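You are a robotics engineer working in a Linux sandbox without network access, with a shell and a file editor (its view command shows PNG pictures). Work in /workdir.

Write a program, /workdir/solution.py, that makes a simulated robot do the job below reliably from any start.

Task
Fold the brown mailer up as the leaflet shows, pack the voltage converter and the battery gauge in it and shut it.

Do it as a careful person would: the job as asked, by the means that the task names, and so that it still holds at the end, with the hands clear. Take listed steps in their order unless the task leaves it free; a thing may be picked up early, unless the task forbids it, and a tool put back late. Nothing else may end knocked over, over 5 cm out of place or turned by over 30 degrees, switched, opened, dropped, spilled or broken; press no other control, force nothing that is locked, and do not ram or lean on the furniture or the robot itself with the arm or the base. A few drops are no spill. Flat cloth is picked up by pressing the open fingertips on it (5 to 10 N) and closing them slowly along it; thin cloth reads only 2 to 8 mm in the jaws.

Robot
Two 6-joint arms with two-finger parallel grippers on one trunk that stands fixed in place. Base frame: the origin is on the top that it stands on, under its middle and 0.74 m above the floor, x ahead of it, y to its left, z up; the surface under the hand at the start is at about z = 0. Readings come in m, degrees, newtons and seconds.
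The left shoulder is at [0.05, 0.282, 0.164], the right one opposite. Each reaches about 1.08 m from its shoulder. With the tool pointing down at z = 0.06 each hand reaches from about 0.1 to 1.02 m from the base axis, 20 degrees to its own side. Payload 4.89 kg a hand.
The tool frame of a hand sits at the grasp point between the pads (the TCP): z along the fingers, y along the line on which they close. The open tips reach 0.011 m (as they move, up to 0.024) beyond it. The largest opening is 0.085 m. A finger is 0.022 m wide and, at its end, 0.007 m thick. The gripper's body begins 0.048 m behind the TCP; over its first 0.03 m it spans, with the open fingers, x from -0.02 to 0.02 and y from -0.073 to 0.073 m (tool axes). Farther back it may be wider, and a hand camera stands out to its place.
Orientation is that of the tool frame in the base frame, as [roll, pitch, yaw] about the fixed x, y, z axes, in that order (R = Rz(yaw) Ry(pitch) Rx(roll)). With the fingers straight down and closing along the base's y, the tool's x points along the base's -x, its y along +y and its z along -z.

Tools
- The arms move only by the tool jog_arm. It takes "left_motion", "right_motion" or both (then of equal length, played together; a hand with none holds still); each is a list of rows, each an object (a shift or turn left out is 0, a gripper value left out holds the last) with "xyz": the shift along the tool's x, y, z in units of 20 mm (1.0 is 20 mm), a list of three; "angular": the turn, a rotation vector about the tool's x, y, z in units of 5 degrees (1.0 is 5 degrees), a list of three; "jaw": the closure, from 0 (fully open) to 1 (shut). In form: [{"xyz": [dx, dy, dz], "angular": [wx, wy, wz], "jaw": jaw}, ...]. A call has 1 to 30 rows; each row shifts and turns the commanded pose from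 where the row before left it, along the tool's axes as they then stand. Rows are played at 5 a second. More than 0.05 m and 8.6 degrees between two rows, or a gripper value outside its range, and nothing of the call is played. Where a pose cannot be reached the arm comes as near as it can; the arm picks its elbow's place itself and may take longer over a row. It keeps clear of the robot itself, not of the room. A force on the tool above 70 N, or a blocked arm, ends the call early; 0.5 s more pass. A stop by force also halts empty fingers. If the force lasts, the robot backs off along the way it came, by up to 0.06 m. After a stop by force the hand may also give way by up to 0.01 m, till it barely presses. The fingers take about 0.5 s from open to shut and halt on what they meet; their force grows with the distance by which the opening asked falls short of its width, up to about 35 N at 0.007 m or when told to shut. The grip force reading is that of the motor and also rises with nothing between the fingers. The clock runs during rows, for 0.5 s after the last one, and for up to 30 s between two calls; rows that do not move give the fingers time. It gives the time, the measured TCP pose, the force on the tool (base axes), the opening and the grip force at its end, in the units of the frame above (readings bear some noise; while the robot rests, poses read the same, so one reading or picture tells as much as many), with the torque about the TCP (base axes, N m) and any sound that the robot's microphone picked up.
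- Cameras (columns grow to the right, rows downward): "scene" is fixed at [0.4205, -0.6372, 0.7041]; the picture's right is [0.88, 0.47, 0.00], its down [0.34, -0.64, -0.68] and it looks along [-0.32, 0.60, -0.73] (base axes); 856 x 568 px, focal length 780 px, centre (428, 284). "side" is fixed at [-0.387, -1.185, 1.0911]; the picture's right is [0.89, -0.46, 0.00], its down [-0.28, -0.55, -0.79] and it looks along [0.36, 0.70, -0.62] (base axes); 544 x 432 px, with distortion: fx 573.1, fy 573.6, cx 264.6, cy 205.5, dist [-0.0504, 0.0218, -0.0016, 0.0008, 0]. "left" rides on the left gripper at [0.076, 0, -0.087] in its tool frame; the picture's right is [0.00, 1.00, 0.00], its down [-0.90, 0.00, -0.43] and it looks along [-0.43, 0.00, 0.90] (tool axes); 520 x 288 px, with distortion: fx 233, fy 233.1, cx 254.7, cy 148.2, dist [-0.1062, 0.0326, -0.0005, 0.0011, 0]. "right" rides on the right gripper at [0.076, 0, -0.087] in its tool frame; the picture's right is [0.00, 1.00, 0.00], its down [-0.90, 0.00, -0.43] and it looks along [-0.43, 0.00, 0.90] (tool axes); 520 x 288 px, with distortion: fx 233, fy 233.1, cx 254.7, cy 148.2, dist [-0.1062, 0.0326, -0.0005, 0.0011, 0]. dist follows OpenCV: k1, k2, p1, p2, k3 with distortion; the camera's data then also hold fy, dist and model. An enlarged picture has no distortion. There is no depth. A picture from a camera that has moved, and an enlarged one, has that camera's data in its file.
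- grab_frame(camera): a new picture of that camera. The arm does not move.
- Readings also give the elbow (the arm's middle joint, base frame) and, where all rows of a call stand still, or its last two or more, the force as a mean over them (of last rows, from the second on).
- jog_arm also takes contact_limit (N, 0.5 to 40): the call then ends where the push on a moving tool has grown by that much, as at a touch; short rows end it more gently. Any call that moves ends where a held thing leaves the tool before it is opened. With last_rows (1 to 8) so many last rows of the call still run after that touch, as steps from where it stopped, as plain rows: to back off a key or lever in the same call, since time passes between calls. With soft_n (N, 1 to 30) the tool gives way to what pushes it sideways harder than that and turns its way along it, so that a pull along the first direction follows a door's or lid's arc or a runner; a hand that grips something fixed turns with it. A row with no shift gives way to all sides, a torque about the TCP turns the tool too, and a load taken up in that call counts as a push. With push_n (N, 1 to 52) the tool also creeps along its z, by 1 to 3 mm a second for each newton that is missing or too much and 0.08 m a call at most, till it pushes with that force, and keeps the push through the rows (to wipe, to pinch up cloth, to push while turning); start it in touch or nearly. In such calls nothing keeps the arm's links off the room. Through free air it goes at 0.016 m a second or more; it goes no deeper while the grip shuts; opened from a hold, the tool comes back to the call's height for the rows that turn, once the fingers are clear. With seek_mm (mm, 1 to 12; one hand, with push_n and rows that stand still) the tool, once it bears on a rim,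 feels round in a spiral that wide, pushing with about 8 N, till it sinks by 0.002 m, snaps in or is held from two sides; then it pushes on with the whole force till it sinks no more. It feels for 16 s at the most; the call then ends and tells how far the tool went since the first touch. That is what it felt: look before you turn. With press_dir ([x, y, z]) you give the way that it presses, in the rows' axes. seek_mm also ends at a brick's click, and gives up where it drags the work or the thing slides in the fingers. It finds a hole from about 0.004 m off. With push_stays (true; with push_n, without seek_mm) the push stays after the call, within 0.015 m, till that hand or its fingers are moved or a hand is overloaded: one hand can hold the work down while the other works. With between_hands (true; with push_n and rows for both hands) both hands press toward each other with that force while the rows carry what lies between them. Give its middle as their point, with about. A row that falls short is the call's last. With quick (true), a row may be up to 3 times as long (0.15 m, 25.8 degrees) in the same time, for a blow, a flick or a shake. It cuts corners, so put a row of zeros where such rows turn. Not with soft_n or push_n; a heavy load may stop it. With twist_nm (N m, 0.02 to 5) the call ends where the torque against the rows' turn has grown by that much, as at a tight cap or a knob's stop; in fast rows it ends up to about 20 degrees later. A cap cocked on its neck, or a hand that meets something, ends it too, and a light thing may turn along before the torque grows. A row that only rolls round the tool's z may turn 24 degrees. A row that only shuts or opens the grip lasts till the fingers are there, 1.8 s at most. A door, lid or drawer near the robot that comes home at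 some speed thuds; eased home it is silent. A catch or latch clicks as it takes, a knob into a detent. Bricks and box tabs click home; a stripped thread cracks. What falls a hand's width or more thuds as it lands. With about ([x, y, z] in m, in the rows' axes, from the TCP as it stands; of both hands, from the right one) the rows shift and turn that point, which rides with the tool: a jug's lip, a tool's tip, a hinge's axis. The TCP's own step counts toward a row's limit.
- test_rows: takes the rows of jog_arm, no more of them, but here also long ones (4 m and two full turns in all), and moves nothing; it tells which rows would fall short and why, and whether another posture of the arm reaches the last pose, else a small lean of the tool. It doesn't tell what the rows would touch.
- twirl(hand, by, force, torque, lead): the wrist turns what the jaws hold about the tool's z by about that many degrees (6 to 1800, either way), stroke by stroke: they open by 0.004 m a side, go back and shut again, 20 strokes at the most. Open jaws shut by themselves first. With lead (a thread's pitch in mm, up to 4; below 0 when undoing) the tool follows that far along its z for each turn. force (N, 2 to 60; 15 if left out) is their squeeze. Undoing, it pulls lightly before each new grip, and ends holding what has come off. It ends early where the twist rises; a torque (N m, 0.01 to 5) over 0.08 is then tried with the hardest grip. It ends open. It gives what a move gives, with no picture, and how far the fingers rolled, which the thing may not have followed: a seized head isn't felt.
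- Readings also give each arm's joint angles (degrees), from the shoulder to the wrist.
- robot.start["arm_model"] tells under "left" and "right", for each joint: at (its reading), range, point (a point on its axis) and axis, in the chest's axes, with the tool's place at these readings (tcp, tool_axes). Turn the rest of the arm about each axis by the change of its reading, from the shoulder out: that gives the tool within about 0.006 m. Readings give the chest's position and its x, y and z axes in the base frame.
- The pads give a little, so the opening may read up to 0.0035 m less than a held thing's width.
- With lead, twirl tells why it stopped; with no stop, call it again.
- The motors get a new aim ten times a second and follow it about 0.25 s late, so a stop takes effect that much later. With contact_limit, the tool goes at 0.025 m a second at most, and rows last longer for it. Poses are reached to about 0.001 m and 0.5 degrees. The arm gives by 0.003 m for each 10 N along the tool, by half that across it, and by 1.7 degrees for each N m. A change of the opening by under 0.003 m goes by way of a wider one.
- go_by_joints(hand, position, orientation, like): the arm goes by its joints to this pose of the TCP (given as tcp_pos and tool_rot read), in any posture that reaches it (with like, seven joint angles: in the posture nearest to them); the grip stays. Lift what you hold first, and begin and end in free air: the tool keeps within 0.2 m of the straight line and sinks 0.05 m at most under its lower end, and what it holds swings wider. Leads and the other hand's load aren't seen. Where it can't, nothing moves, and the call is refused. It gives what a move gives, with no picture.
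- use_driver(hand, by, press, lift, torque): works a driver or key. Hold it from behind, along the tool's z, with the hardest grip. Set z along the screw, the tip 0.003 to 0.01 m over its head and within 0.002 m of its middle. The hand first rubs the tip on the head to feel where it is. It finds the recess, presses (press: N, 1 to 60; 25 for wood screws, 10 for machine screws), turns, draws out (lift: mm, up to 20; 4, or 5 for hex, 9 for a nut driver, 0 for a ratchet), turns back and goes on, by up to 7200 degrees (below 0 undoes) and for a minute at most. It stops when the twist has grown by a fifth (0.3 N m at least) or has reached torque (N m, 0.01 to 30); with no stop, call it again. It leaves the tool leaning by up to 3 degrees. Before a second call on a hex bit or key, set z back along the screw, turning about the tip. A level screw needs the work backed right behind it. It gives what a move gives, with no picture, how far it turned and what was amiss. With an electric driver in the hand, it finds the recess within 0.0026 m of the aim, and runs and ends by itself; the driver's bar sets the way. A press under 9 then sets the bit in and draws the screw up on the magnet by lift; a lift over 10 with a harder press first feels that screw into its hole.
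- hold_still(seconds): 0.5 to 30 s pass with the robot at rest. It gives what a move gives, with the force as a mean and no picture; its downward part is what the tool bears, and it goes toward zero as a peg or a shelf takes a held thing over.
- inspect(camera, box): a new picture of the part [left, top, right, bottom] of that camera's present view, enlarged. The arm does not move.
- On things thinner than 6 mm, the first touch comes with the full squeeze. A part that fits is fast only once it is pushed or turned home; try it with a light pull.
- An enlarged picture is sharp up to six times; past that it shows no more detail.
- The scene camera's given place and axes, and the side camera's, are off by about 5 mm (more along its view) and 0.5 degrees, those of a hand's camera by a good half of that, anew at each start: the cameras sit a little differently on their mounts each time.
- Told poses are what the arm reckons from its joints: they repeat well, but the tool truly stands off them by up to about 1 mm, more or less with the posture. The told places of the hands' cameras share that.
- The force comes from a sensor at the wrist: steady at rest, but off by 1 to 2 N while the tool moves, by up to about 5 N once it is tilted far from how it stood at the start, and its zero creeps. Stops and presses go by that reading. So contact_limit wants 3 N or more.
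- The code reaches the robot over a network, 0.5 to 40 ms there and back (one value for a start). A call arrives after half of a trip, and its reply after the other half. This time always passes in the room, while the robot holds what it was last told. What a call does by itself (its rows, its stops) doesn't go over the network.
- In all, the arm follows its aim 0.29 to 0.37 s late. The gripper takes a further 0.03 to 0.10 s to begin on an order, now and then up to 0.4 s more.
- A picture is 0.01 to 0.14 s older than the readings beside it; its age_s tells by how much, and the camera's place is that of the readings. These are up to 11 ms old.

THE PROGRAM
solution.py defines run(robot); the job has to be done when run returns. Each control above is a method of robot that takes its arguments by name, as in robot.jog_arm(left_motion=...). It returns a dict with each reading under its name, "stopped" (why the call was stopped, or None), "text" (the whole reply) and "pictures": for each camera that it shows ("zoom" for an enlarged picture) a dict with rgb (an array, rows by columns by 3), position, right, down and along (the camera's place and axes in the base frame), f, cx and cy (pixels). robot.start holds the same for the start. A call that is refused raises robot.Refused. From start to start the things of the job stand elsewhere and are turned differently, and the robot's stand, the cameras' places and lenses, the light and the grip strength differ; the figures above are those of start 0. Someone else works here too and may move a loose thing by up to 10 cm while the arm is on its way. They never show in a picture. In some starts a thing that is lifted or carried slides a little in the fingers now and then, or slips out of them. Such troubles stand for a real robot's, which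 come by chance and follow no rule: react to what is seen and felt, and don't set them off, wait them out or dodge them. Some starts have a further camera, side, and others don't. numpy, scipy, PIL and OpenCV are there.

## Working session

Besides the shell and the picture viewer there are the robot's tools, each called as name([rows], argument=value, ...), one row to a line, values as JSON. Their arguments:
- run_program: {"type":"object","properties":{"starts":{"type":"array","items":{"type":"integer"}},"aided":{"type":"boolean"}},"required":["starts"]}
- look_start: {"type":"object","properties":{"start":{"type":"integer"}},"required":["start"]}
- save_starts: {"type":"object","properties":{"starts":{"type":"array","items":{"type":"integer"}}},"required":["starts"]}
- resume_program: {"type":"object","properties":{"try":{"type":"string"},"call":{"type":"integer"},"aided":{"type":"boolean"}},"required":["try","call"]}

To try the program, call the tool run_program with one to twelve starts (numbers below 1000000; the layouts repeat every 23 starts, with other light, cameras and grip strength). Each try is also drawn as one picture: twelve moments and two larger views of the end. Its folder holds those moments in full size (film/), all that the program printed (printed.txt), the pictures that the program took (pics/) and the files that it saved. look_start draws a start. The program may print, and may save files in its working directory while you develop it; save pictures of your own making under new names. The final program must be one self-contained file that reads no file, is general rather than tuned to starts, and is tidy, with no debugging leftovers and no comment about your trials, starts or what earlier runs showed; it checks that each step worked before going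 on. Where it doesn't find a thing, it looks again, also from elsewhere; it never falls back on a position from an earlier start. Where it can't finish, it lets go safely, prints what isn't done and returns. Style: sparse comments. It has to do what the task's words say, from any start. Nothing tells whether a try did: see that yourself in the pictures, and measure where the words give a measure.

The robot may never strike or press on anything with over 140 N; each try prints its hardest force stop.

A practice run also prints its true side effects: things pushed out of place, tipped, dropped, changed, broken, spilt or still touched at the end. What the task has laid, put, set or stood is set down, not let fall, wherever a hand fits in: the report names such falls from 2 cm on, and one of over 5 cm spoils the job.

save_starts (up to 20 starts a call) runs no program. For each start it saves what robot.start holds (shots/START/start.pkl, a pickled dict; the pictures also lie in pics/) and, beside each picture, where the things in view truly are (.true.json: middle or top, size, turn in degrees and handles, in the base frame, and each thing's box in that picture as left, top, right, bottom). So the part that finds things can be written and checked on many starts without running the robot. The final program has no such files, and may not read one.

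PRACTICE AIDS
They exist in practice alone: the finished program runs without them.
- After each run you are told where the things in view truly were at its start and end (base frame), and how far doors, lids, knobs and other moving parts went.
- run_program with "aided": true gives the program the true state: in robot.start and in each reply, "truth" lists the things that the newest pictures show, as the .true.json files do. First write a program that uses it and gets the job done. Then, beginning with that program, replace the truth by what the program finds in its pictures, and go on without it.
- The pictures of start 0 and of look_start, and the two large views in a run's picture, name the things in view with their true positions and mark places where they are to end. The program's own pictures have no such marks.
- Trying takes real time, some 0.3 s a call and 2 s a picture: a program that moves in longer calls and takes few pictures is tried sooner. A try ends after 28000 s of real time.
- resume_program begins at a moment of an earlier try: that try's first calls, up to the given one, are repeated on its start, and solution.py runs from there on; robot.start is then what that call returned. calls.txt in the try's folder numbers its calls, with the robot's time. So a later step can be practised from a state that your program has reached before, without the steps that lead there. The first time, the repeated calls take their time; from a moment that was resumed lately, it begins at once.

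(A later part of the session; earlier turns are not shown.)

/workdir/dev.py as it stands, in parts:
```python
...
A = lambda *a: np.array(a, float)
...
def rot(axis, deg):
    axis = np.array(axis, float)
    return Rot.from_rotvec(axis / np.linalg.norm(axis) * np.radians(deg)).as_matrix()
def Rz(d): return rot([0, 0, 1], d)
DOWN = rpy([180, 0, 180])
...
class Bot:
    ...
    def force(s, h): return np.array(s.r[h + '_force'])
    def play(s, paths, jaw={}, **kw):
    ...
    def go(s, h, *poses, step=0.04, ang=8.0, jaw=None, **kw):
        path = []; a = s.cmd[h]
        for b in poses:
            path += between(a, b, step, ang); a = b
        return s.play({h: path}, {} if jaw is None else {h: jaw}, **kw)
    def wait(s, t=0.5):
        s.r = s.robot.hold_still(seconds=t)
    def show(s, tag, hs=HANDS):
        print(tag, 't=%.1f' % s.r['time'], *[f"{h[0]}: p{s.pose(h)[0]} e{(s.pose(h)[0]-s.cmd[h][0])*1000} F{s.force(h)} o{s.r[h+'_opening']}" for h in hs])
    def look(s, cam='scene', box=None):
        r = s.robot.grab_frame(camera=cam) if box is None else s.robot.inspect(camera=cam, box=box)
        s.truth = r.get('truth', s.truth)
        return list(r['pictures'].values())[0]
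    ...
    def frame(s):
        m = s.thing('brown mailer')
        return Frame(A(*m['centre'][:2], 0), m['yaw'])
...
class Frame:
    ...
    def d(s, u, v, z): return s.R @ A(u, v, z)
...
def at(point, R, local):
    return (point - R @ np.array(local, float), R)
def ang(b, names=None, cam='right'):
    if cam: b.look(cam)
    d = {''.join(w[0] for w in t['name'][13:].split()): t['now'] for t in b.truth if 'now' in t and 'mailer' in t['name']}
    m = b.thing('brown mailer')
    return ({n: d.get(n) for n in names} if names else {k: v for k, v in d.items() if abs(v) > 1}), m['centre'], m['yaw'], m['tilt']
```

```bash
cd /workdir; cat dev.py > solution.py; cat >> solution.py <<'E'
def run(robot):
    b = Bot(robot); b.look()
    F = b.frame()
    p, R = b.cmd['left']
    R1 = rot(F.d(0,1,0), 15) @ Rz(F.yaw - 180) @ DOWN
    loc = A(0, 0, 0.013)
    b.go('left', (p + A(0,0,0.08), R), at(F.p(0.18, 0, 0.1), R1, loc), at(F.p(0.18, 0, 0.01), R1, loc))
    b.go('left', *[b.cmd['left']]*4, push_n=20, push_stays=True, press_dir=(R1.T @ A(0,0,-1)).tolist()); b.show('hold')
    R0 = Rz(F.yaw - 90) @ DOWN
    loc = A(0.011, 0, 0.024)
    u = -0.03
    def pol(r, a, tilt=0):
        a = np.radians(a)
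        return at(F.p(u, -0.0515 - r * np.cos(a), 0.0015 + r * np.sin(a)), rot(F.d(1,0,0), tilt) @ R0, loc)
    def pol2(r, a):
        a = np.radians(a)
        return at(F.p(u, -0.0515 - r * np.cos(a), 0.0015 + r * np.sin(a)), R0, A(-0.011, 0, 0.024))
    def rep(tag):
        print(tag, F.R.T @ b.force('right'), ang(b, ['fw']))
    b.play({'right': [pol(0.05, a, 20) for a in range(15, 120, 5)]}); rep(115)
    b.go('right', pol2(0.045, 125), step=0.005, ang=3); rep(125)
    def arc(a0, a1):
        b.play({'right': [pol2(0.045, a) for a in np.linspace(a0, a1, 12)[1:]]}); rep(a1)
    def off():
        b.go('right', pol2(0.06, 120), pol2(0.075, 90), step=0.01); rep('off')
    def on():
        b.go('right', pol2(0.075, 60), pol(0.05, 60, 20), step=0.01)
        b.play({'right': [pol(0.05, a, 20) for a in range(65, 120, 5)]})
        b.go('right', pol2(0.045, 125), step=0.005, ang=3)
    arc(125, 145); off()
    on(); arc(125, 145); b.wait(20); rep('held'); off()
    on(); arc(125, 155); arc(155, 162); off()
    on(); arc(125, 168); arc(168, 173); off()
    b.wait(20); rep('wait')
E
```

```text
(no output)
```

resume_program(try="011_start1", call=48, aided=true)

```text
start 1: the program crashed; ended at 76 s after 4 calls; force stops 0; side effects: post mailer front is still touched; post mailer right inner is still touched; picture: runs/012_start1/film.png
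truly, at the start (base frame, m): brown mailer middle [0.217, -0.124, 0.002], turned 110.0 degrees; voltage converter middle [0.095, 0.209, 0.012], turned -68.0 degrees; brown mailer inside top [0.214, -0.125, 0.003], turned 110.0 degrees; battery gauge middle [0.33, 0.281, 0.009], turned 140.0 degrees; brown mailer left front ear middle [0.328, -0.198, 0.002], turned to -0.0 degrees (shut 90.0, open 0.0); brown mailer front wall middle [0.293, -0.097, 0.002], turned to 0.0 degrees (shut 90.0, open 0.0); brown mailer left inner wall middle [0.279, -0.296, 0.002], turned to -0.0 degrees (shut 90.0, open 0.0); brown mailer left wall top middle [0.268, -0.266, 0.002], turned to -0.0 degrees (shut 90.0, open 0.0)
truly, at the end (base frame, m): brown mailer middle [0.189, -0.133, 0.006], turned 108.0 degrees; voltage converter middle [0.095, 0.209, 0.012], turned -68.0 degrees; brown mailer inside top [0.185, -0.134, 0.007], turned 108.0 degrees; battery gauge middle [0.33, 0.281, 0.009], turned 140.0 degrees; brown mailer right inner wall middle [0.134, 0.041, 0.002], turned to 1.0 degrees (shut 90.0, open 0.0); brown mailer right wall top middle [0.143, 0.011, 0.002], turned to 0.8 degrees (shut 90.0, open 0.0); brown mailer front wall middle [0.248, -0.114, 0.033], turned to 68.5 degrees (shut 90.0, open 0.0); brown mailer right outer wall middle [0.153, -0.021, 0.003], turned to -0.6 degrees (shut 90.0, open 0.0); brown mailer right front ear middle [0.215, -0.012, 0.029], turned to 0.0 degrees (shut 90.0, open 0.0); brown mailer left front ear middle [0.28, -0.216, 0.034], turned to 0.0 degrees (shut 90.0, open 0.0); brown mailer right back ear middle [0.081, -0.055, 0.003], turned to 0.1 degrees (shut 90.0, open 0.0); brown mailer left outer wall middle [0.224, -0.246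, 0.008], turned to -0.2 degrees (shut 90.0, open 0.0); brown mailer left wall top middle [0.234, -0.277, 0.009], turned to 0.1 degrees (shut 90.0, open 0.0); blue parts tray middle [0.096, 0.208, 0.006], turned 118.0 degrees; brown mailer back wall middle [0.112, -0.158, 0.005], turned to -0.2 degrees (shut 90.0, open 0.0); brown mailer left inner wall middle [0.244, -0.308, 0.009], turned to 0.0 degrees (shut 90.0, open 0.0)
truly, parts that move: brown mailer left front ear turns from 90 (shut) to 0 (open) degrees: -0 at the start, -0 to -0 on the way, 0 at the end; brown mailer front wall turns from 90 (shut) to 0 (open) degrees: 0 at the start, 0 to 101 on the way, 68.5 at the end; brown mailer left inner wall turns from 90 (shut) to 0 (open) degrees: -0 at the start, -0 to -0 on the way, 0 at the end; brown mailer left wall top turns from 90 (shut) to 0 (open) degrees: -0 at the start, -0 to 0.1 on the way, 0.1 at the end; brown mailer back wall turns from 90 (shut) to 0 (open) degrees: 0 at the start, -0.2 to 0 on the way, -0.2 at the end; brown mailer left outer wall turns from 90 (shut) to 0 (open) degrees: 0 at the start, -0.2 to 0 on the way, -0.2 at the end; brown mailer right outer wall turns from 90 (shut) to 0 (open) degrees: 0 at the start, -0.6 to 0.1 on the way, -0.6 at the end; brown mailer left back ear turns from 90 (shut) to 0 (open) degrees: 0 at the start, 0 to 0 on the way, 0 at the end
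hold t=75.6 l: p[0.1546 0.0497 0.014 ] e[-0.7023  1.3253 -8.557 ] F[-5.6  0.4 20.3] o0.086 r: p[ 0.2889 -0.1314  0.0565] e[-1.  -0.3 -1. ] F[-1.3  1.3  1.8] o0.0
Traceback (most recent call last):
  File "solution.py", line 114, in run
    b.play({'right': [pol(0.05, a, 20) for a in range(15, 120, 5)]}); rep(115)
    ~~~~~~^^^^^^^^^^^^^^^^^^^^^^^^^^^^^^^^^^^^^^^^^^^^^^^^^^^^^^^^^^
  File "solution.py", line 47, in play
    s.r = s.robot.jog_arm(**args, **kw)
          ~~~~~~~~~~~~~~~^^^^^^^^^^^^^^
Refused: row 1 steps farther than a row can; nothing moved
```

```bash
cd /workdir; tail -2 runs/011_start1/calls.txt
```

```text
60 108.0 s hold_still
61 108.0 s grab_frame
```

resume_program(try="011_start1", call=61, aided=true)

```text
start 1: the program ran to its end; ended at 210 s after 40 calls; force stops 0; side effects: post mailer right inner is still touched; picture: runs/013_start1/film.png
truly, at the start (base frame, m): brown mailer middle [0.217, -0.124, 0.002], turned 110.0 degrees; voltage converter middle [0.095, 0.209, 0.012], turned -68.0 degrees; brown mailer inside top [0.214, -0.125, 0.003], turned 110.0 degrees; battery gauge middle [0.33, 0.281, 0.009], turned 140.0 degrees; brown mailer left front ear middle [0.328, -0.198, 0.002], turned to -0.0 degrees (shut 90.0, open 0.0); brown mailer front wall middle [0.293, -0.097, 0.002], turned to 0.0 degrees (shut 90.0, open 0.0); brown mailer left inner wall middle [0.279, -0.296, 0.002], turned to -0.0 degrees (shut 90.0, open 0.0); brown mailer left wall top middle [0.268, -0.266, 0.002], turned to -0.0 degrees (shut 90.0, open 0.0)
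truly, at the end (base frame, m): brown mailer middle [0.207, -0.129, 0.002], turned 107.0 degrees; voltage converter middle [0.095, 0.209, 0.012], turned -68.0 degrees; brown mailer inside top [0.203, -0.13, 0.003], turned 107.0 degrees; battery gauge middle [0.33, 0.281, 0.009], turned 140.0 degrees; brown mailer right inner wall middle [0.154, 0.046, 0.001], turned to 0.3 degrees (shut 90.0, open 0.0); brown mailer right wall top middle [0.164, 0.015, 0.002], turned to -0.3 degrees (shut 90.0, open 0.0); brown mailer right outer wall middle [0.173, -0.016, 0.002], turned to -0.0 degrees (shut 90.0, open 0.0); brown mailer front wall middle [0.253, -0.115, 0.031], turned to 96.7 degrees (shut 90.0, open 0.0); brown mailer left front ear middle [0.296, -0.209, 0.031], turned to -41.4 degrees (shut 90.0, open 0.0); brown mailer right front ear middle [0.238, -0.014, 0.031], turned to -41.4 degrees (shut 90.0, open 0.0); brown mailer right back ear middle [0.1, -0.049, 0.002], turned to 0.1 degrees (shut 90.0, open 0.0); brown mailer left outer wall middle [0.24, -0.242, 0.002], turned to 0.4 degrees (shut 90.0, open 0.0); brown mailer left wall top middle [0.25, -0.274, 0.002], turned to -0.1 degrees (shut 90.0, open 0.0); brown mailer back wall middle [0.129, -0.152, 0.002], turned to 0.0 degrees (shut 90.0, open 0.0); blue parts tray middle [0.096, 0.208, 0.006], turned 118.0 degrees; brown mailer left back ear middle [0.161, -0.255, 0.002], turned to 0.0 degrees (shut 90.0, open 0.0)
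truly, parts that move: brown mailer left front ear turns from 90 (shut) to 0 (open) degrees: -0 at the start, -78.8 to -0 on the way, -41.4 at the end; brown mailer front wall turns from 90 (shut) to 0 (open) degrees: 0 at the start, 0 to 164.2 on the way, 96.7 at the end; brown mailer left inner wall turns from 90 (shut) to 0 (open) degrees: -0 at the start, -0 to -0 on the way, -0 at the end; brown mailer left wall top turns from 90 (shut) to 0 (open) degrees: -0 at the start, -0.1 to -0 on the way, -0.1 at the end; brown mailer back wall turns from 90 (shut) to 0 (open) degrees: 0 at the start, 0 to 0.1 on the way, 0 at the end; brown mailer left outer wall turns from 90 (shut) to 0 (open) degrees: 0 at the start, 0 to 0.6 on the way, 0.4 at the end; brown mailer right outer wall turns from 90 (shut) to 0 (open) degrees: 0.1 at the start, -0 to 0.1 on the way, -0 at the end; brown mailer left back ear turns from 90 (shut) to 0 (open) degrees: 0 at the start, 0 to 0.1 on the way, 0 at the end
hold t=113.6 l: p[0.1556 0.0495 0.0156] e[ 0.2977  2.1253 -6.957 ] F[-1.5  4.6 17.4] o0.0857 r: p[ 0.3365 -0.1142  0.0289] e[-0.1  0.   0. ] F[-0.8  0.3  0.4] o0.0
115 [-0.462  -1.9562  0.9   ] ({'fw': 116.1}, [0.214, -0.126, 0.002], 109.0, 0)
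125 [ 1.0941 -4.5014  3.8   ] ({'fw': 139.0}, [0.21, -0.128, 0.002], 108.0, 0)
145 [ 2.4129 -8.6572 13.7   ] ({'fw': 147.3}, [0.208, -0.129, 0.002], 107.0, 0)
off [ 0.3224  0.6293 -0.5   ] ({'fw': 82.4}, [0.208, -0.129, 0.002], 107.0, 0)
145 [ 1.0535 -8.6122 10.4   ] ({'fw': 147.2}, [0.207, -0.129, 0.002], 107.0, 0)
held [ 0.4585 -4.8114  6.7   ] ({'fw': 149.9}, [0.206, -0.129, 0.002], 106.0, 0)
off [ 0.727  -0.0388 -0.8   ] ({'fw': 89.6}, [0.207, -0.129, 0.002], 107.0, 0)
155 [ 0.3498 -9.4275 20.9   ] ({'fw': 151.1}, [0.206, -0.13, 0.002], 106.0, 0)
162 [ 1.3095 -5.1044 11.3   ] ({'fw': 161.2}, [0.206, -0.13, 0.002], 106.0, 0)
off [ 0.5147  0.8804 -1.4   ] ({'fw': 93.2}, [0.206, -0.129, 0.002], 106.0, 0)
168 [-1.552  -6.6574 20.9   ] ({'fw': 161.7}, [0.206, -0.129, 0.002], 106.0, 0)
173 [-2.1224 -6.7783 27.3   ] ({'fw': 164.1}, [0.206, -0.129, 0.002], 106.0, 0)
off [ 0.5673 -0.1953 -0.8   ] ({'fw': 96.7}, [0.206, -0.129, 0.002], 106.0, 0)
wait [ 0.789  -0.1659 -0.7   ] ({'fw': 96.7}, [0.207, -0.129, 0.002], 107.0, 0)
```

```bash
cd /workdir; cat dev.py > solution.py; cat >> solution.py <<'E'
def run(robot):
    b = Bot(robot); b.look()
    F = b.frame()
    R0 = Rz(F.yaw - 90) @ DOWN
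    loc = A(0.011, 0, 0.024)
    u = -0.03
    def pol(r, a, tilt=0):
        a = np.radians(a)
        return at(F.p(u, -0.0515 - r * np.cos(a), 0.0015 + r * np.sin(a)), rot(F.d(1,0,0), tilt) @ R0, loc)
    def rep(tag):
        print(tag, F.R.T @ b.force('right'), ang(b, ['fw', 'lfe']))
    def arc(a0, a1):
        b.play({'right': [pol(0.05, a, 20 + a / 4) for a in np.linspace(a0, a1, 14)[1:]]}); rep(a1)
    b.go('right', pol(0.05, 50, 32))
    for a, T in ((100, 30), (122, 1), (122, 10), (122, 30), (122, 60), (122, 120)):
        arc(50, a)
        while T > 0: b.wait(min(T, 30)); T -= 30
        rep('held'); arc(a, 50)
    b.wait(30); rep('wait')
E
```

```text
(no output)
```

resume_program(try="011_start1", call=61, aided=true)

```text
start 1: the program ran to its end; ended at 436 s after 44 calls; force stops 0; side effects: post mailer is still touched; picture: runs/014_start1/film.png
truly, at the start (base frame, m): brown mailer middle [0.217, -0.124, 0.002], turned 110.0 degrees; voltage converter middle [0.095, 0.209, 0.012], turned -68.0 degrees; brown mailer inside top [0.214, -0.125, 0.003], turned 110.0 degrees; battery gauge middle [0.33, 0.281, 0.009], turned 140.0 degrees; brown mailer left front ear middle [0.328, -0.198, 0.002], turned to -0.0 degrees (shut 90.0, open 0.0); brown mailer front wall middle [0.293, -0.097, 0.002], turned to 0.0 degrees (shut 90.0, open 0.0); brown mailer left inner wall middle [0.279, -0.296, 0.002], turned to -0.0 degrees (shut 90.0, open 0.0); brown mailer left wall top middle [0.268, -0.266, 0.002], turned to -0.0 degrees (shut 90.0, open 0.0)
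truly, at the end (base frame, m): brown mailer middle [0.216, -0.126, 0.002], turned 109.0 degrees; voltage converter middle [0.095, 0.209, 0.012], turned -68.0 degrees; brown mailer inside top [0.212, -0.128, 0.003], turned 109.0 degrees; battery gauge middle [0.33, 0.281, 0.009], turned 140.0 degrees; brown mailer front wall middle [0.274, -0.106, 0.029], turned to 69.9 degrees (shut 90.0, open 0.0); brown mailer back wall middle [0.139, -0.153, 0.002], turned to 0.1 degrees (shut 90.0, open 0.0); brown mailer left front ear middle [0.309, -0.208, 0.028], turned to -0.0 degrees (shut 90.0, open 0.0); brown mailer left outer wall middle [0.255, -0.238, 0.002], turned to 0.1 degrees (shut 90.0, open 0.0); brown mailer right outer wall middle [0.177, -0.015, 0.002], turned to 0.1 degrees (shut 90.0, open 0.0); brown mailer left back ear middle [0.176, -0.254, 0.002], turned to 0.1 degrees (shut 90.0, open 0.0); brown mailer right back ear middle [0.105, -0.051, 0.002], turned to 0.1 degrees (shut 90.0, open 0.0); brown mailer right front ear middle [0.238, -0.005, 0.028], turned to -0.0 degrees (shut 90.0, open 0.0); brown mailer lid middle [0.064, -0.179, 0.002], turned to -0.1 degrees (shut 90.0, open 0.0); brown mailer left wall top middle [0.265, -0.269, 0.002], turned to -0.1 degrees (shut 90.0, open 0.0); brown mailer right wall top middle [0.166, 0.016, 0.002], turned to -0.1 degrees (shut 90.0, open 0.0); brown mailer left lid wing middle [0.096, -0.272, 0.002], turned to -0.0 degrees (shut 90.0, open 0.0)
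truly, parts that move: brown mailer left front ear turns from 90 (shut) to 0 (open) degrees: -0 at the start, -0 to -0 on the way, -0 at the end; brown mailer front wall turns from 90 (shut) to 0 (open) degrees: 0 at the start, 0 to 124.9 on the way, 69.9 at the end; brown mailer left inner wall turns from 90 (shut) to 0 (open) degrees: -0 at the start, -0 to -0 on the way, -0 at the end; brown mailer left wall top turns from 90 (shut) to 0 (open) degrees: -0 at the start, -0.1 to -0 on the way, -0.1 at the end; brown mailer back wall turns from 90 (shut) to 0 (open) degrees: 0 at the start, 0 to 0.1 on the way, 0.1 at the end; brown mailer left outer wall turns from 90 (shut) to 0 (open) degrees: 0 at the start, 0 to 0.1 on the way, 0.1 at the end; brown mailer right outer wall turns from 90 (shut) to 0 (open) degrees: 0.1 at the start, 0.1 to 0.1 on the way, 0.1 at the end; brown mailer left back ear turns from 90 (shut) to 0 (open) degrees: 0 at the start, 0 to 0.1 on the way, 0.1 at the end
100 [0.0682 0.5053 1.8   ] ({'fw': 102.3, 'lfe': -0.0}, [0.215, -0.126, 0.002], 109.0, 0)
held [-0.1829  0.6975  1.6   ] ({'fw': 102.2, 'lfe': -0.0}, [0.215, -0.126, 0.002], 109.0, 0)
50 [0.9317 1.4772 0.4   ] ({'fw': 68.5, 'lfe': -0.0}, [0.215, -0.126, 0.002], 109.0, 0)
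122 [ 2.1809 -0.1164  2.8   ] ({'fw': 124.1, 'lfe': -0.0}, [0.215, -0.126, 0.002], 109.0, 0)
held [ 1.6756 -0.0481  2.9   ] ({'fw': 124.2, 'lfe': -0.0}, [0.215, -0.126, 0.002], 109.0, 0)
50 [0.772  1.3206 0.9   ] ({'fw': 69.1, 'lfe': -0.0}, [0.215, -0.126, 0.002], 109.0, 0)
122 [ 0.9161 -0.1039  3.6   ] ({'fw': 124.2, 'lfe': -0.0}, [0.215, -0.126, 0.002], 109.0, 0)
held [ 0.6324 -0.0062  3.4   ] ({'fw': 124.1, 'lfe': -0.0}, [0.215, -0.126, 0.002], 109.0, 0)
50 [1.2836 1.8848 1.    ] ({'fw': 69.6, 'lfe': -0.0}, [0.215, -0.126, 0.002], 109.0, 0)
122 [ 0.3983 -1.3005  2.4   ] ({'fw': 124.4, 'lfe': -0.0}, [0.215, -0.126, 0.002], 109.0, 0)
held [ 0.3689 -1.0789  2.8   ] ({'fw': 124.4, 'lfe': -0.0}, [0.216, -0.126, 0.002], 109.0, 0)
50 [1.3036 0.7145 0.7   ] ({'fw': 69.9, 'lfe': -0.0}, [0.216, -0.126, 0.002], 109.0, 0)
122 [1.0557 1.2229 4.    ] ({'fw': 124.2, 'lfe': -0.0}, [0.216, -0.126, 0.002], 109.0, 0)
held [0.4496 0.6913 2.9   ] ({'fw': 123.8, 'lfe': -0.0}, [0.216, -0.126, 0.002], 109.0, 0)
50 [1.5641 1.4709 0.7   ] ({'fw': 69.9, 'lfe': -0.0}, [0.216, -0.126, 0.002], 109.0, 0)
122 [ 0.8215 -0.0714  2.5   ] ({'fw': 124.9, 'lfe': -0.0}, [0.216, -0.126, 0.002], 109.0, 0)
held [0.4433 0.0589 3.    ] ({'fw': 124.0, 'lfe': -0.0}, [0.216, -0.126, 0.002], 109.0, 0)
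50 [0.648  1.5748 0.6   ] ({'fw': 70.0, 'lfe': -0.0}, [0.216, -0.126, 0.002], 109.0, 0)
wait [1.2385 0.5254 1.    ] ({'fw': 69.9, 'lfe': -0.0}, [0.216, -0.126, 0.002], 109.0, 0)
```

```bash
cd /workdir
cat dev.py > solution.py; cat >> solution.py <<'E'
def run(robot):
    b = Bot(robot); b.look()
    F = b.frame()
    R0 = Rz(F.yaw - 90) @ DOWN
    loc = A(0.011, 0, 0.024)
    u = -0.03
    def pol(r, a, tilt=0):
        a = np.radians(a)
        return at(F.p(u, -0.0515 - r * np.cos(a), 0.0015 + r * np.sin(a)), rot(F.d(1,0,0), tilt) @ R0, loc)
    def rep(tag):
        print(tag, F.R.T @ b.force('right'), ang(b, ['fw', 'lfe']))
    def arc(a0, a1, n=14):
        b.play({'right': [pol(0.052, a, 20 + a / 3.6) for a in np.linspace(a0, a1, n)[1:]]}); rep(a1)
    b.go('right', pol(0.052, 50, 34))
    arc(50, 124)
    for a in (126, 128, 130, 132, 134): arc(a - 2, a, 2)
    b.wait(15); rep('held'); arc(134, 50)
    arc(50, 134); arc(134, 136, 2); arc(136, 138, 2); b.wait(15); rep('held'); arc(138, 50)
    b.go('right', pol(0.2, 60, 20))
    # drag tests
    p, R = b.cmd['left']
    b.go('left', (p + A(0,0,0.03), R)); b.look(); F = b.frame()
    R = Rz(F.yaw - 180) @ DOWN
    R = Rz(F.yaw - 90) @ DOWN
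    b.go('left', (F.p(0, 0.02, 0.05), R), (F.p(0, 0.02, 0.014), R), step=0.01)
    for dz, sgn in ((0.001, 1), (0.003, -1), (0.008, 1)):
        p = b.cmd['left'][0].copy(); p[2] = 0.014 - dz
        b.go('left', (p, R)); print(ang(b, cam='left'))
        b.go('left', (p + sgn * A(0.03, 0, 0), Rz(-10 * sgn) @ R), step=0.005); b.show(dz, ['left']); print(ang(b, cam='left'))
E
```

```text
(no output)
```

resume_program(try="011_start1", call=61, aided=true)

```text
start 1: the program ran to its end; ended at 173 s after 44 calls; force stops 1, the hardest at 70 N; side effects: post mailer is still touched; picture: runs/015_start1/film.png
truly, at the start (base frame, m): brown mailer middle [0.217, -0.124, 0.002], turned 110.0 degrees; voltage converter middle [0.095, 0.209, 0.012], turned -68.0 degrees; brown mailer inside top [0.214, -0.125, 0.003], turned 110.0 degrees; battery gauge middle [0.33, 0.281, 0.009], turned 140.0 degrees; brown mailer left front ear middle [0.328, -0.198, 0.002], turned to -0.0 degrees (shut 90.0, open 0.0); brown mailer front wall middle [0.293, -0.097, 0.002], turned to 0.0 degrees (shut 90.0, open 0.0); brown mailer left inner wall middle [0.279, -0.296, 0.002], turned to -0.0 degrees (shut 90.0, open 0.0); brown mailer left wall top middle [0.268, -0.266, 0.002], turned to -0.0 degrees (shut 90.0, open 0.0)
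truly, at the end (base frame, m): brown mailer middle [0.226, -0.128, 0.002], turned 107.0 degrees; voltage converter middle [0.095, 0.209, 0.012], turned -68.0 degrees; brown mailer inside top [0.222, -0.129, 0.003], turned 107.0 degrees; battery gauge middle [0.33, 0.281, 0.009], turned 140.0 degrees; brown mailer back wall middle [0.148, -0.151, 0.002], turned to 0.1 degrees (shut 90.0, open 0.0); brown mailer front wall middle [0.277, -0.113, 0.031], turned to 85.3 degrees (shut 90.0, open 0.0); brown mailer right outer wall middle [0.192, -0.015, 0.002], turned to 0.4 degrees (shut 90.0, open 0.0); brown mailer right back ear middle [0.119, -0.048, 0.002], turned to 0.1 degrees (shut 90.0, open 0.0); brown mailer left outer wall middle [0.259, -0.241, 0.002], turned to 0.3 degrees (shut 90.0, open 0.0); brown mailer left back ear middle [0.18, -0.254, 0.002], turned to 0.7 degrees (shut 90.0, open 0.0); brown mailer right front ear middle [0.25, -0.009, 0.029], turned to -8.9 degrees (shut 90.0, open 0.0); brown mailer left front ear middle [0.311, -0.214, 0.029], turned to -8.9 degrees (shut 90.0, open 0.0); brown mailer lid middle [0.072, -0.174, 0.002], turned to -0.1 degrees (shut 90.0, open 0.0); brown mailer right wall top middle [0.183, 0.017, 0.002], turned to -0.0 degrees (shut 90.0, open 0.0); brown mailer left wall top middle [0.268, -0.273, 0.002], turned to -0.1 degrees (shut 90.0, open 0.0); brown mailer right lid wing middle [0.043, -0.079, 0.002], turned to 0.1 degrees (shut 90.0, open 0.0)
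truly, parts that move: brown mailer left front ear turns from 90 (shut) to 0 (open) degrees: -0 at the start, -21.2 to -0 on the way, -8.9 at the end; brown mailer front wall turns from 90 (shut) to 0 (open) degrees: 0 at the start, 0 to 144 on the way, 85.3 at the end; brown mailer left inner wall turns from 90 (shut) to 0 (open) degrees: -0 at the start, -0 to -0 on the way, -0 at the end; brown mailer left wall top turns from 90 (shut) to 0 (open) degrees: -0 at the start, -0.1 to -0 on the way, -0.1 at the end; brown mailer back wall turns from 90 (shut) to 0 (open) degrees: 0 at the start, 0 to 0.1 on the way, 0.1 at the end; brown mailer left outer wall turns from 90 (shut) to 0 (open) degrees: 0 at the start, 0 to 0.7 on the way, 0.3 at the end; brown mailer right outer wall turns from 90 (shut) to 0 (open) degrees: 0.1 at the start, 0.1 to 0.4 on the way, 0.4 at the end; brown mailer left back ear turns from 90 (shut) to 0 (open) degrees: 0 at the start, 0 to 0.7 on the way, 0.7 at the end
124 [-0.4402  0.2573  3.3   ] ({'fw': 125.6, 'lfe': -0.0}, [0.215, -0.126, 0.002], 109.0, 0)
126 [ 0.2061 -1.5516  4.8   ] ({'fw': 126.4, 'lfe': -0.0}, [0.215, -0.126, 0.002], 109.0, 0)
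128 [-0.0187 -1.8973  5.    ] ({'fw': 131.2, 'lfe': -0.0}, [0.215, -0.126, 0.002], 109.0, 0)
130 [-0.1164 -2.1809  6.8   ] ({'fw': 134.4, 'lfe': -0.3}, [0.215, -0.126, 0.002], 109.0, 0)
132 [-0.0374 -3.7945  9.    ] ({'fw': 135.8, 'lfe': -2.0}, [0.215, -0.126, 0.002], 109.0, 0)
134 [-0.2421 -5.3105 10.1   ] ({'fw': 138.2, 'lfe': -6.1}, [0.215, -0.126, 0.002], 109.0, 0)
held [-0.3211 -3.6969  9.4   ] ({'fw': 138.3, 'lfe': -7.2}, [0.215, -0.126, 0.002], 109.0, 0)
50 [1.6292 1.66   1.4   ] ({'fw': 82.3, 'lfe': -1.0}, [0.215, -0.126, 0.002], 109.0, 0)
134 [ 3.1448 -4.996  10.6   ] ({'fw': 137.8, 'lfe': -5.2}, [0.215, -0.126, 0.002], 109.0, 0)
136 [ 0.2275 -5.7895 12.4   ] ({'fw': 140.7, 'lfe': -11.5}, [0.215, -0.126, 0.002], 109.0, 0)
138 [-0.2546 -6.5753 14.5   ] ({'fw': 142.5, 'lfe': -16.1}, [0.215, -0.126, 0.002], 109.0, 0)
held [-0.3723 -5.6887 12.2   ] ({'fw': 144.0, 'lfe': -21.2}, [0.215, -0.126, 0.002], 109.0, 0)
50 [1.8183 1.5949 0.3   ] ({'fw': 85.9, 'lfe': -9.0}, [0.215, -0.126, 0.002], 109.0, 0)
({'fw': 85.8, 'rfe': -8.9, 'lfe': -8.9}, [0.215, -0.126, 0.002], 109.0, 0)
  stopped: stopped in row 4 (left hand): the force on the tool passed i
0.001 t=166.5 l: p[ 0.2057 -0.1325  0.013 ] e[0. 0. 0.] F[1.9 1.3 4.3] o0.086
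({'fw': 85.6, 'lfe': -8.9, 'rfe': -8.9}, [0.222, -0.127, 0.002], 108.0, 0)
   ['stops so far: 1, the hardest at 70 N']
({'fw': 85.6, 'lfe': -8.9, 'rfe': -8.9}, [0.222, -0.127, 0.002], 108.0, 0)
   ['stops so far: 1, the hardest at 70 N']
0.003 t=169.5 l: p[ 0.176  -0.1328  0.0136] e[ 0.3 -0.3  2.6] F[3.3 0.9 7.3] o0.0857
({'fw': 85.6, 'rfe': -8.9, 'lfe': -8.9}, [0.201, -0.128, 0.002], 113.0, 0)
   ['stops so far: 1, the hardest at 70 N']
({'fw': 85.5, 'rfe': -8.9, 'lfe': -8.9}, [0.201, -0.128, 0.002], 113.0, 0)
   ['stops so far: 1, the hardest at 70 N']
0.008 t=172.5 l: p[ 0.2037 -0.1331  0.0101] e[-2.  -0.6  4.1] F[-5.4  0.5 14.9] o0.0881
({'fw': 85.3, 'rfe': -8.9, 'lfe': -8.9}, [0.226, -0.128, 0.002], 107.0, 0)
```

```bash
cd /workdir; ls; cat dev.py
```

```text
base.py
dev.py
g.py
geo.py
lay.py
m0.png
m1.png
m2.png
m3.png
mont.py
ortho.py
pics
runs
shots
solution.py
start0
summ.py
v.png
v2.png
import numpy as np
import cv2, pickle, time
from scipy.spatial.transform import Rotation as Rot
np.set_printoptions(precision=4, suppress=True, linewidth=160)
HANDS = ('left', 'right')
A = lambda *a: np.array(a, float)

def rpy(a):
    return Rot.from_euler('xyz', a, degrees=True).as_matrix()
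def rot(axis, deg):
    axis = np.array(axis, float)
    return Rot.from_rotvec(axis / np.linalg.norm(axis) * np.radians(deg)).as_matrix()
def Rz(d): return rot([0, 0, 1], d)
DOWN = rpy([180, 0, 180])
def tip_len(jaw):
    return 0.011 + 0.0132 * (1 - (1 - jaw) ** 2)

def between(a, b, step=0.04, ang=8.0, n=None):
    (p0, R0), (p1, R1) = a[:2], b[:2]
    rv = Rot.from_matrix(R0.T @ R1).as_rotvec()
    if n is None:
        n = max(1, int(np.ceil(np.linalg.norm(p1 - p0) / step)), int(np.ceil(np.degrees(np.linalg.norm(rv)) / ang)))
    return [(p0 + (p1 - p0) * i / n, R0 @ Rot.from_rotvec(rv * i / n).as_matrix()) for i in range(1, n + 1)]

class Bot:
    def __init__(s, robot):
        s.robot = robot; s.r = robot.start; s.truth = robot.start.get('truth', [])
        s.cmd = {h: s.pose(h) for h in HANDS}
        s.jaw = {h: None for h in HANDS}
        s.t0 = time.time()
    def pose(s, h):
        return np.array(s.r[h + '_tcp_pos'], float), rpy(s.r[h + '_tool_rot'])
    def force(s, h): return np.array(s.r[h + '_force'])
    def play(s, paths, jaw={}, **kw):
        n = max(len(p) for p in paths.values())
        for k in range(0, n, 30):
            args = {}
            for h, path in paths.items():
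                path = (list(path) + [path[-1]] * (n - len(path)))[k:k + 30]
                p, R = s.cmd[h]; rows = []
                for q in path:
                    row = {'xyz': (R.T @ (q[0] - p) / 0.02).tolist(), 'angular': (np.degrees(Rot.from_matrix(R.T @ q[1]).as_rotvec()) / 5).tolist()}
                    if len(q) > 2: row['jaw'] = q[2]
                    elif h in jaw: row['jaw'] = jaw[h]
                    rows.append(row); p, R = q[:2]
                s.cmd[h] = (p, R); args[h + '_motion'] = rows
            s.r = s.robot.jog_arm(**args, **kw)
            s.truth = s.r.get('truth', s.truth)
            if s.r['stopped']:
                print('  stopped:', s.r['stopped'][:60])
                for h in HANDS: s.cmd[h] = s.pose(h)
                return False
        extra = [l for l in s.r['text'].split('\n') if not l.startswith(('time', 'left_', 'right_', 'chest', 'left joints', 'right joints'))]
        if extra: print('  ', extra)
        return True
    def go(s, h, *poses, step=0.04, ang=8.0, jaw=None, **kw):
        path = []; a = s.cmd[h]
        for b in poses:
            path += between(a, b, step, ang); a = b
        return s.play({h: path}, {} if jaw is None else {h: jaw}, **kw)
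    def wait(s, t=0.5):
        s.r = s.robot.hold_still(seconds=t)
    def show(s, tag, hs=HANDS):
        print(tag, 't=%.1f' % s.r['time'], *[f"{h[0]}: p{s.pose(h)[0]} e{(s.pose(h)[0]-s.cmd[h][0])*1000} F{s.force(h)} o{s.r[h+'_opening']}" for h in hs])
    def look(s, cam='scene', box=None):
        r = s.robot.grab_frame(camera=cam) if box is None else s.robot.inspect(camera=cam, box=box)
        s.truth = r.get('truth', s.truth)
        return list(r['pictures'].values())[0]
    def thing(s, name):
        return next((t for t in s.truth if t['name'] == name), None)
    def frame(s):
        m = s.thing('brown mailer')
        return Frame(A(*m['centre'][:2], 0), m['yaw'])
    def angles(s, tag=''):
        m = s.thing('brown mailer')
        print(tag, m['centre'], m['yaw'], m['tilt'], {''.join(w[0] for w in t['name'][13:].split()) + ('' if 'top' not in t['name'] else ''): t['now'] for t in s.truth if 'now' in t and 'mailer' in t['name']})

class Frame:
    def __init__(s, c, yaw): s.c, s.yaw, s.R = np.array(c, float), yaw, Rz(yaw)
    def p(s, u, v, z): return s.c + s.R @ A(u, v, z)
    def d(s, u, v, z): return s.R @ A(u, v, z)
    def inv(s, p): return s.R.T @ (p - s.c)

def tool(z, y):
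    z = np.array(z, float); z /= np.linalg.norm(z)
    y = np.array(y, float); y = y - z * (y @ z); y /= np.linalg.norm(y)
    return np.column_stack([np.cross(y, z), y, z])
def at(point, R, local):
    return (point - R @ np.array(local, float), R)
def ang(b, names=None, cam='right'):
    if cam: b.look(cam)
    d = {''.join(w[0] for w in t['name'][13:].split()): t['now'] for t in b.truth if 'now' in t and 'mailer' in t['name']}
    m = b.thing('brown mailer')
    return ({n: d.get(n) for n in names} if names else {k: v for k, v in d.items() if abs(v) > 1}), m['centre'], m['yaw'], m['tilt']
```

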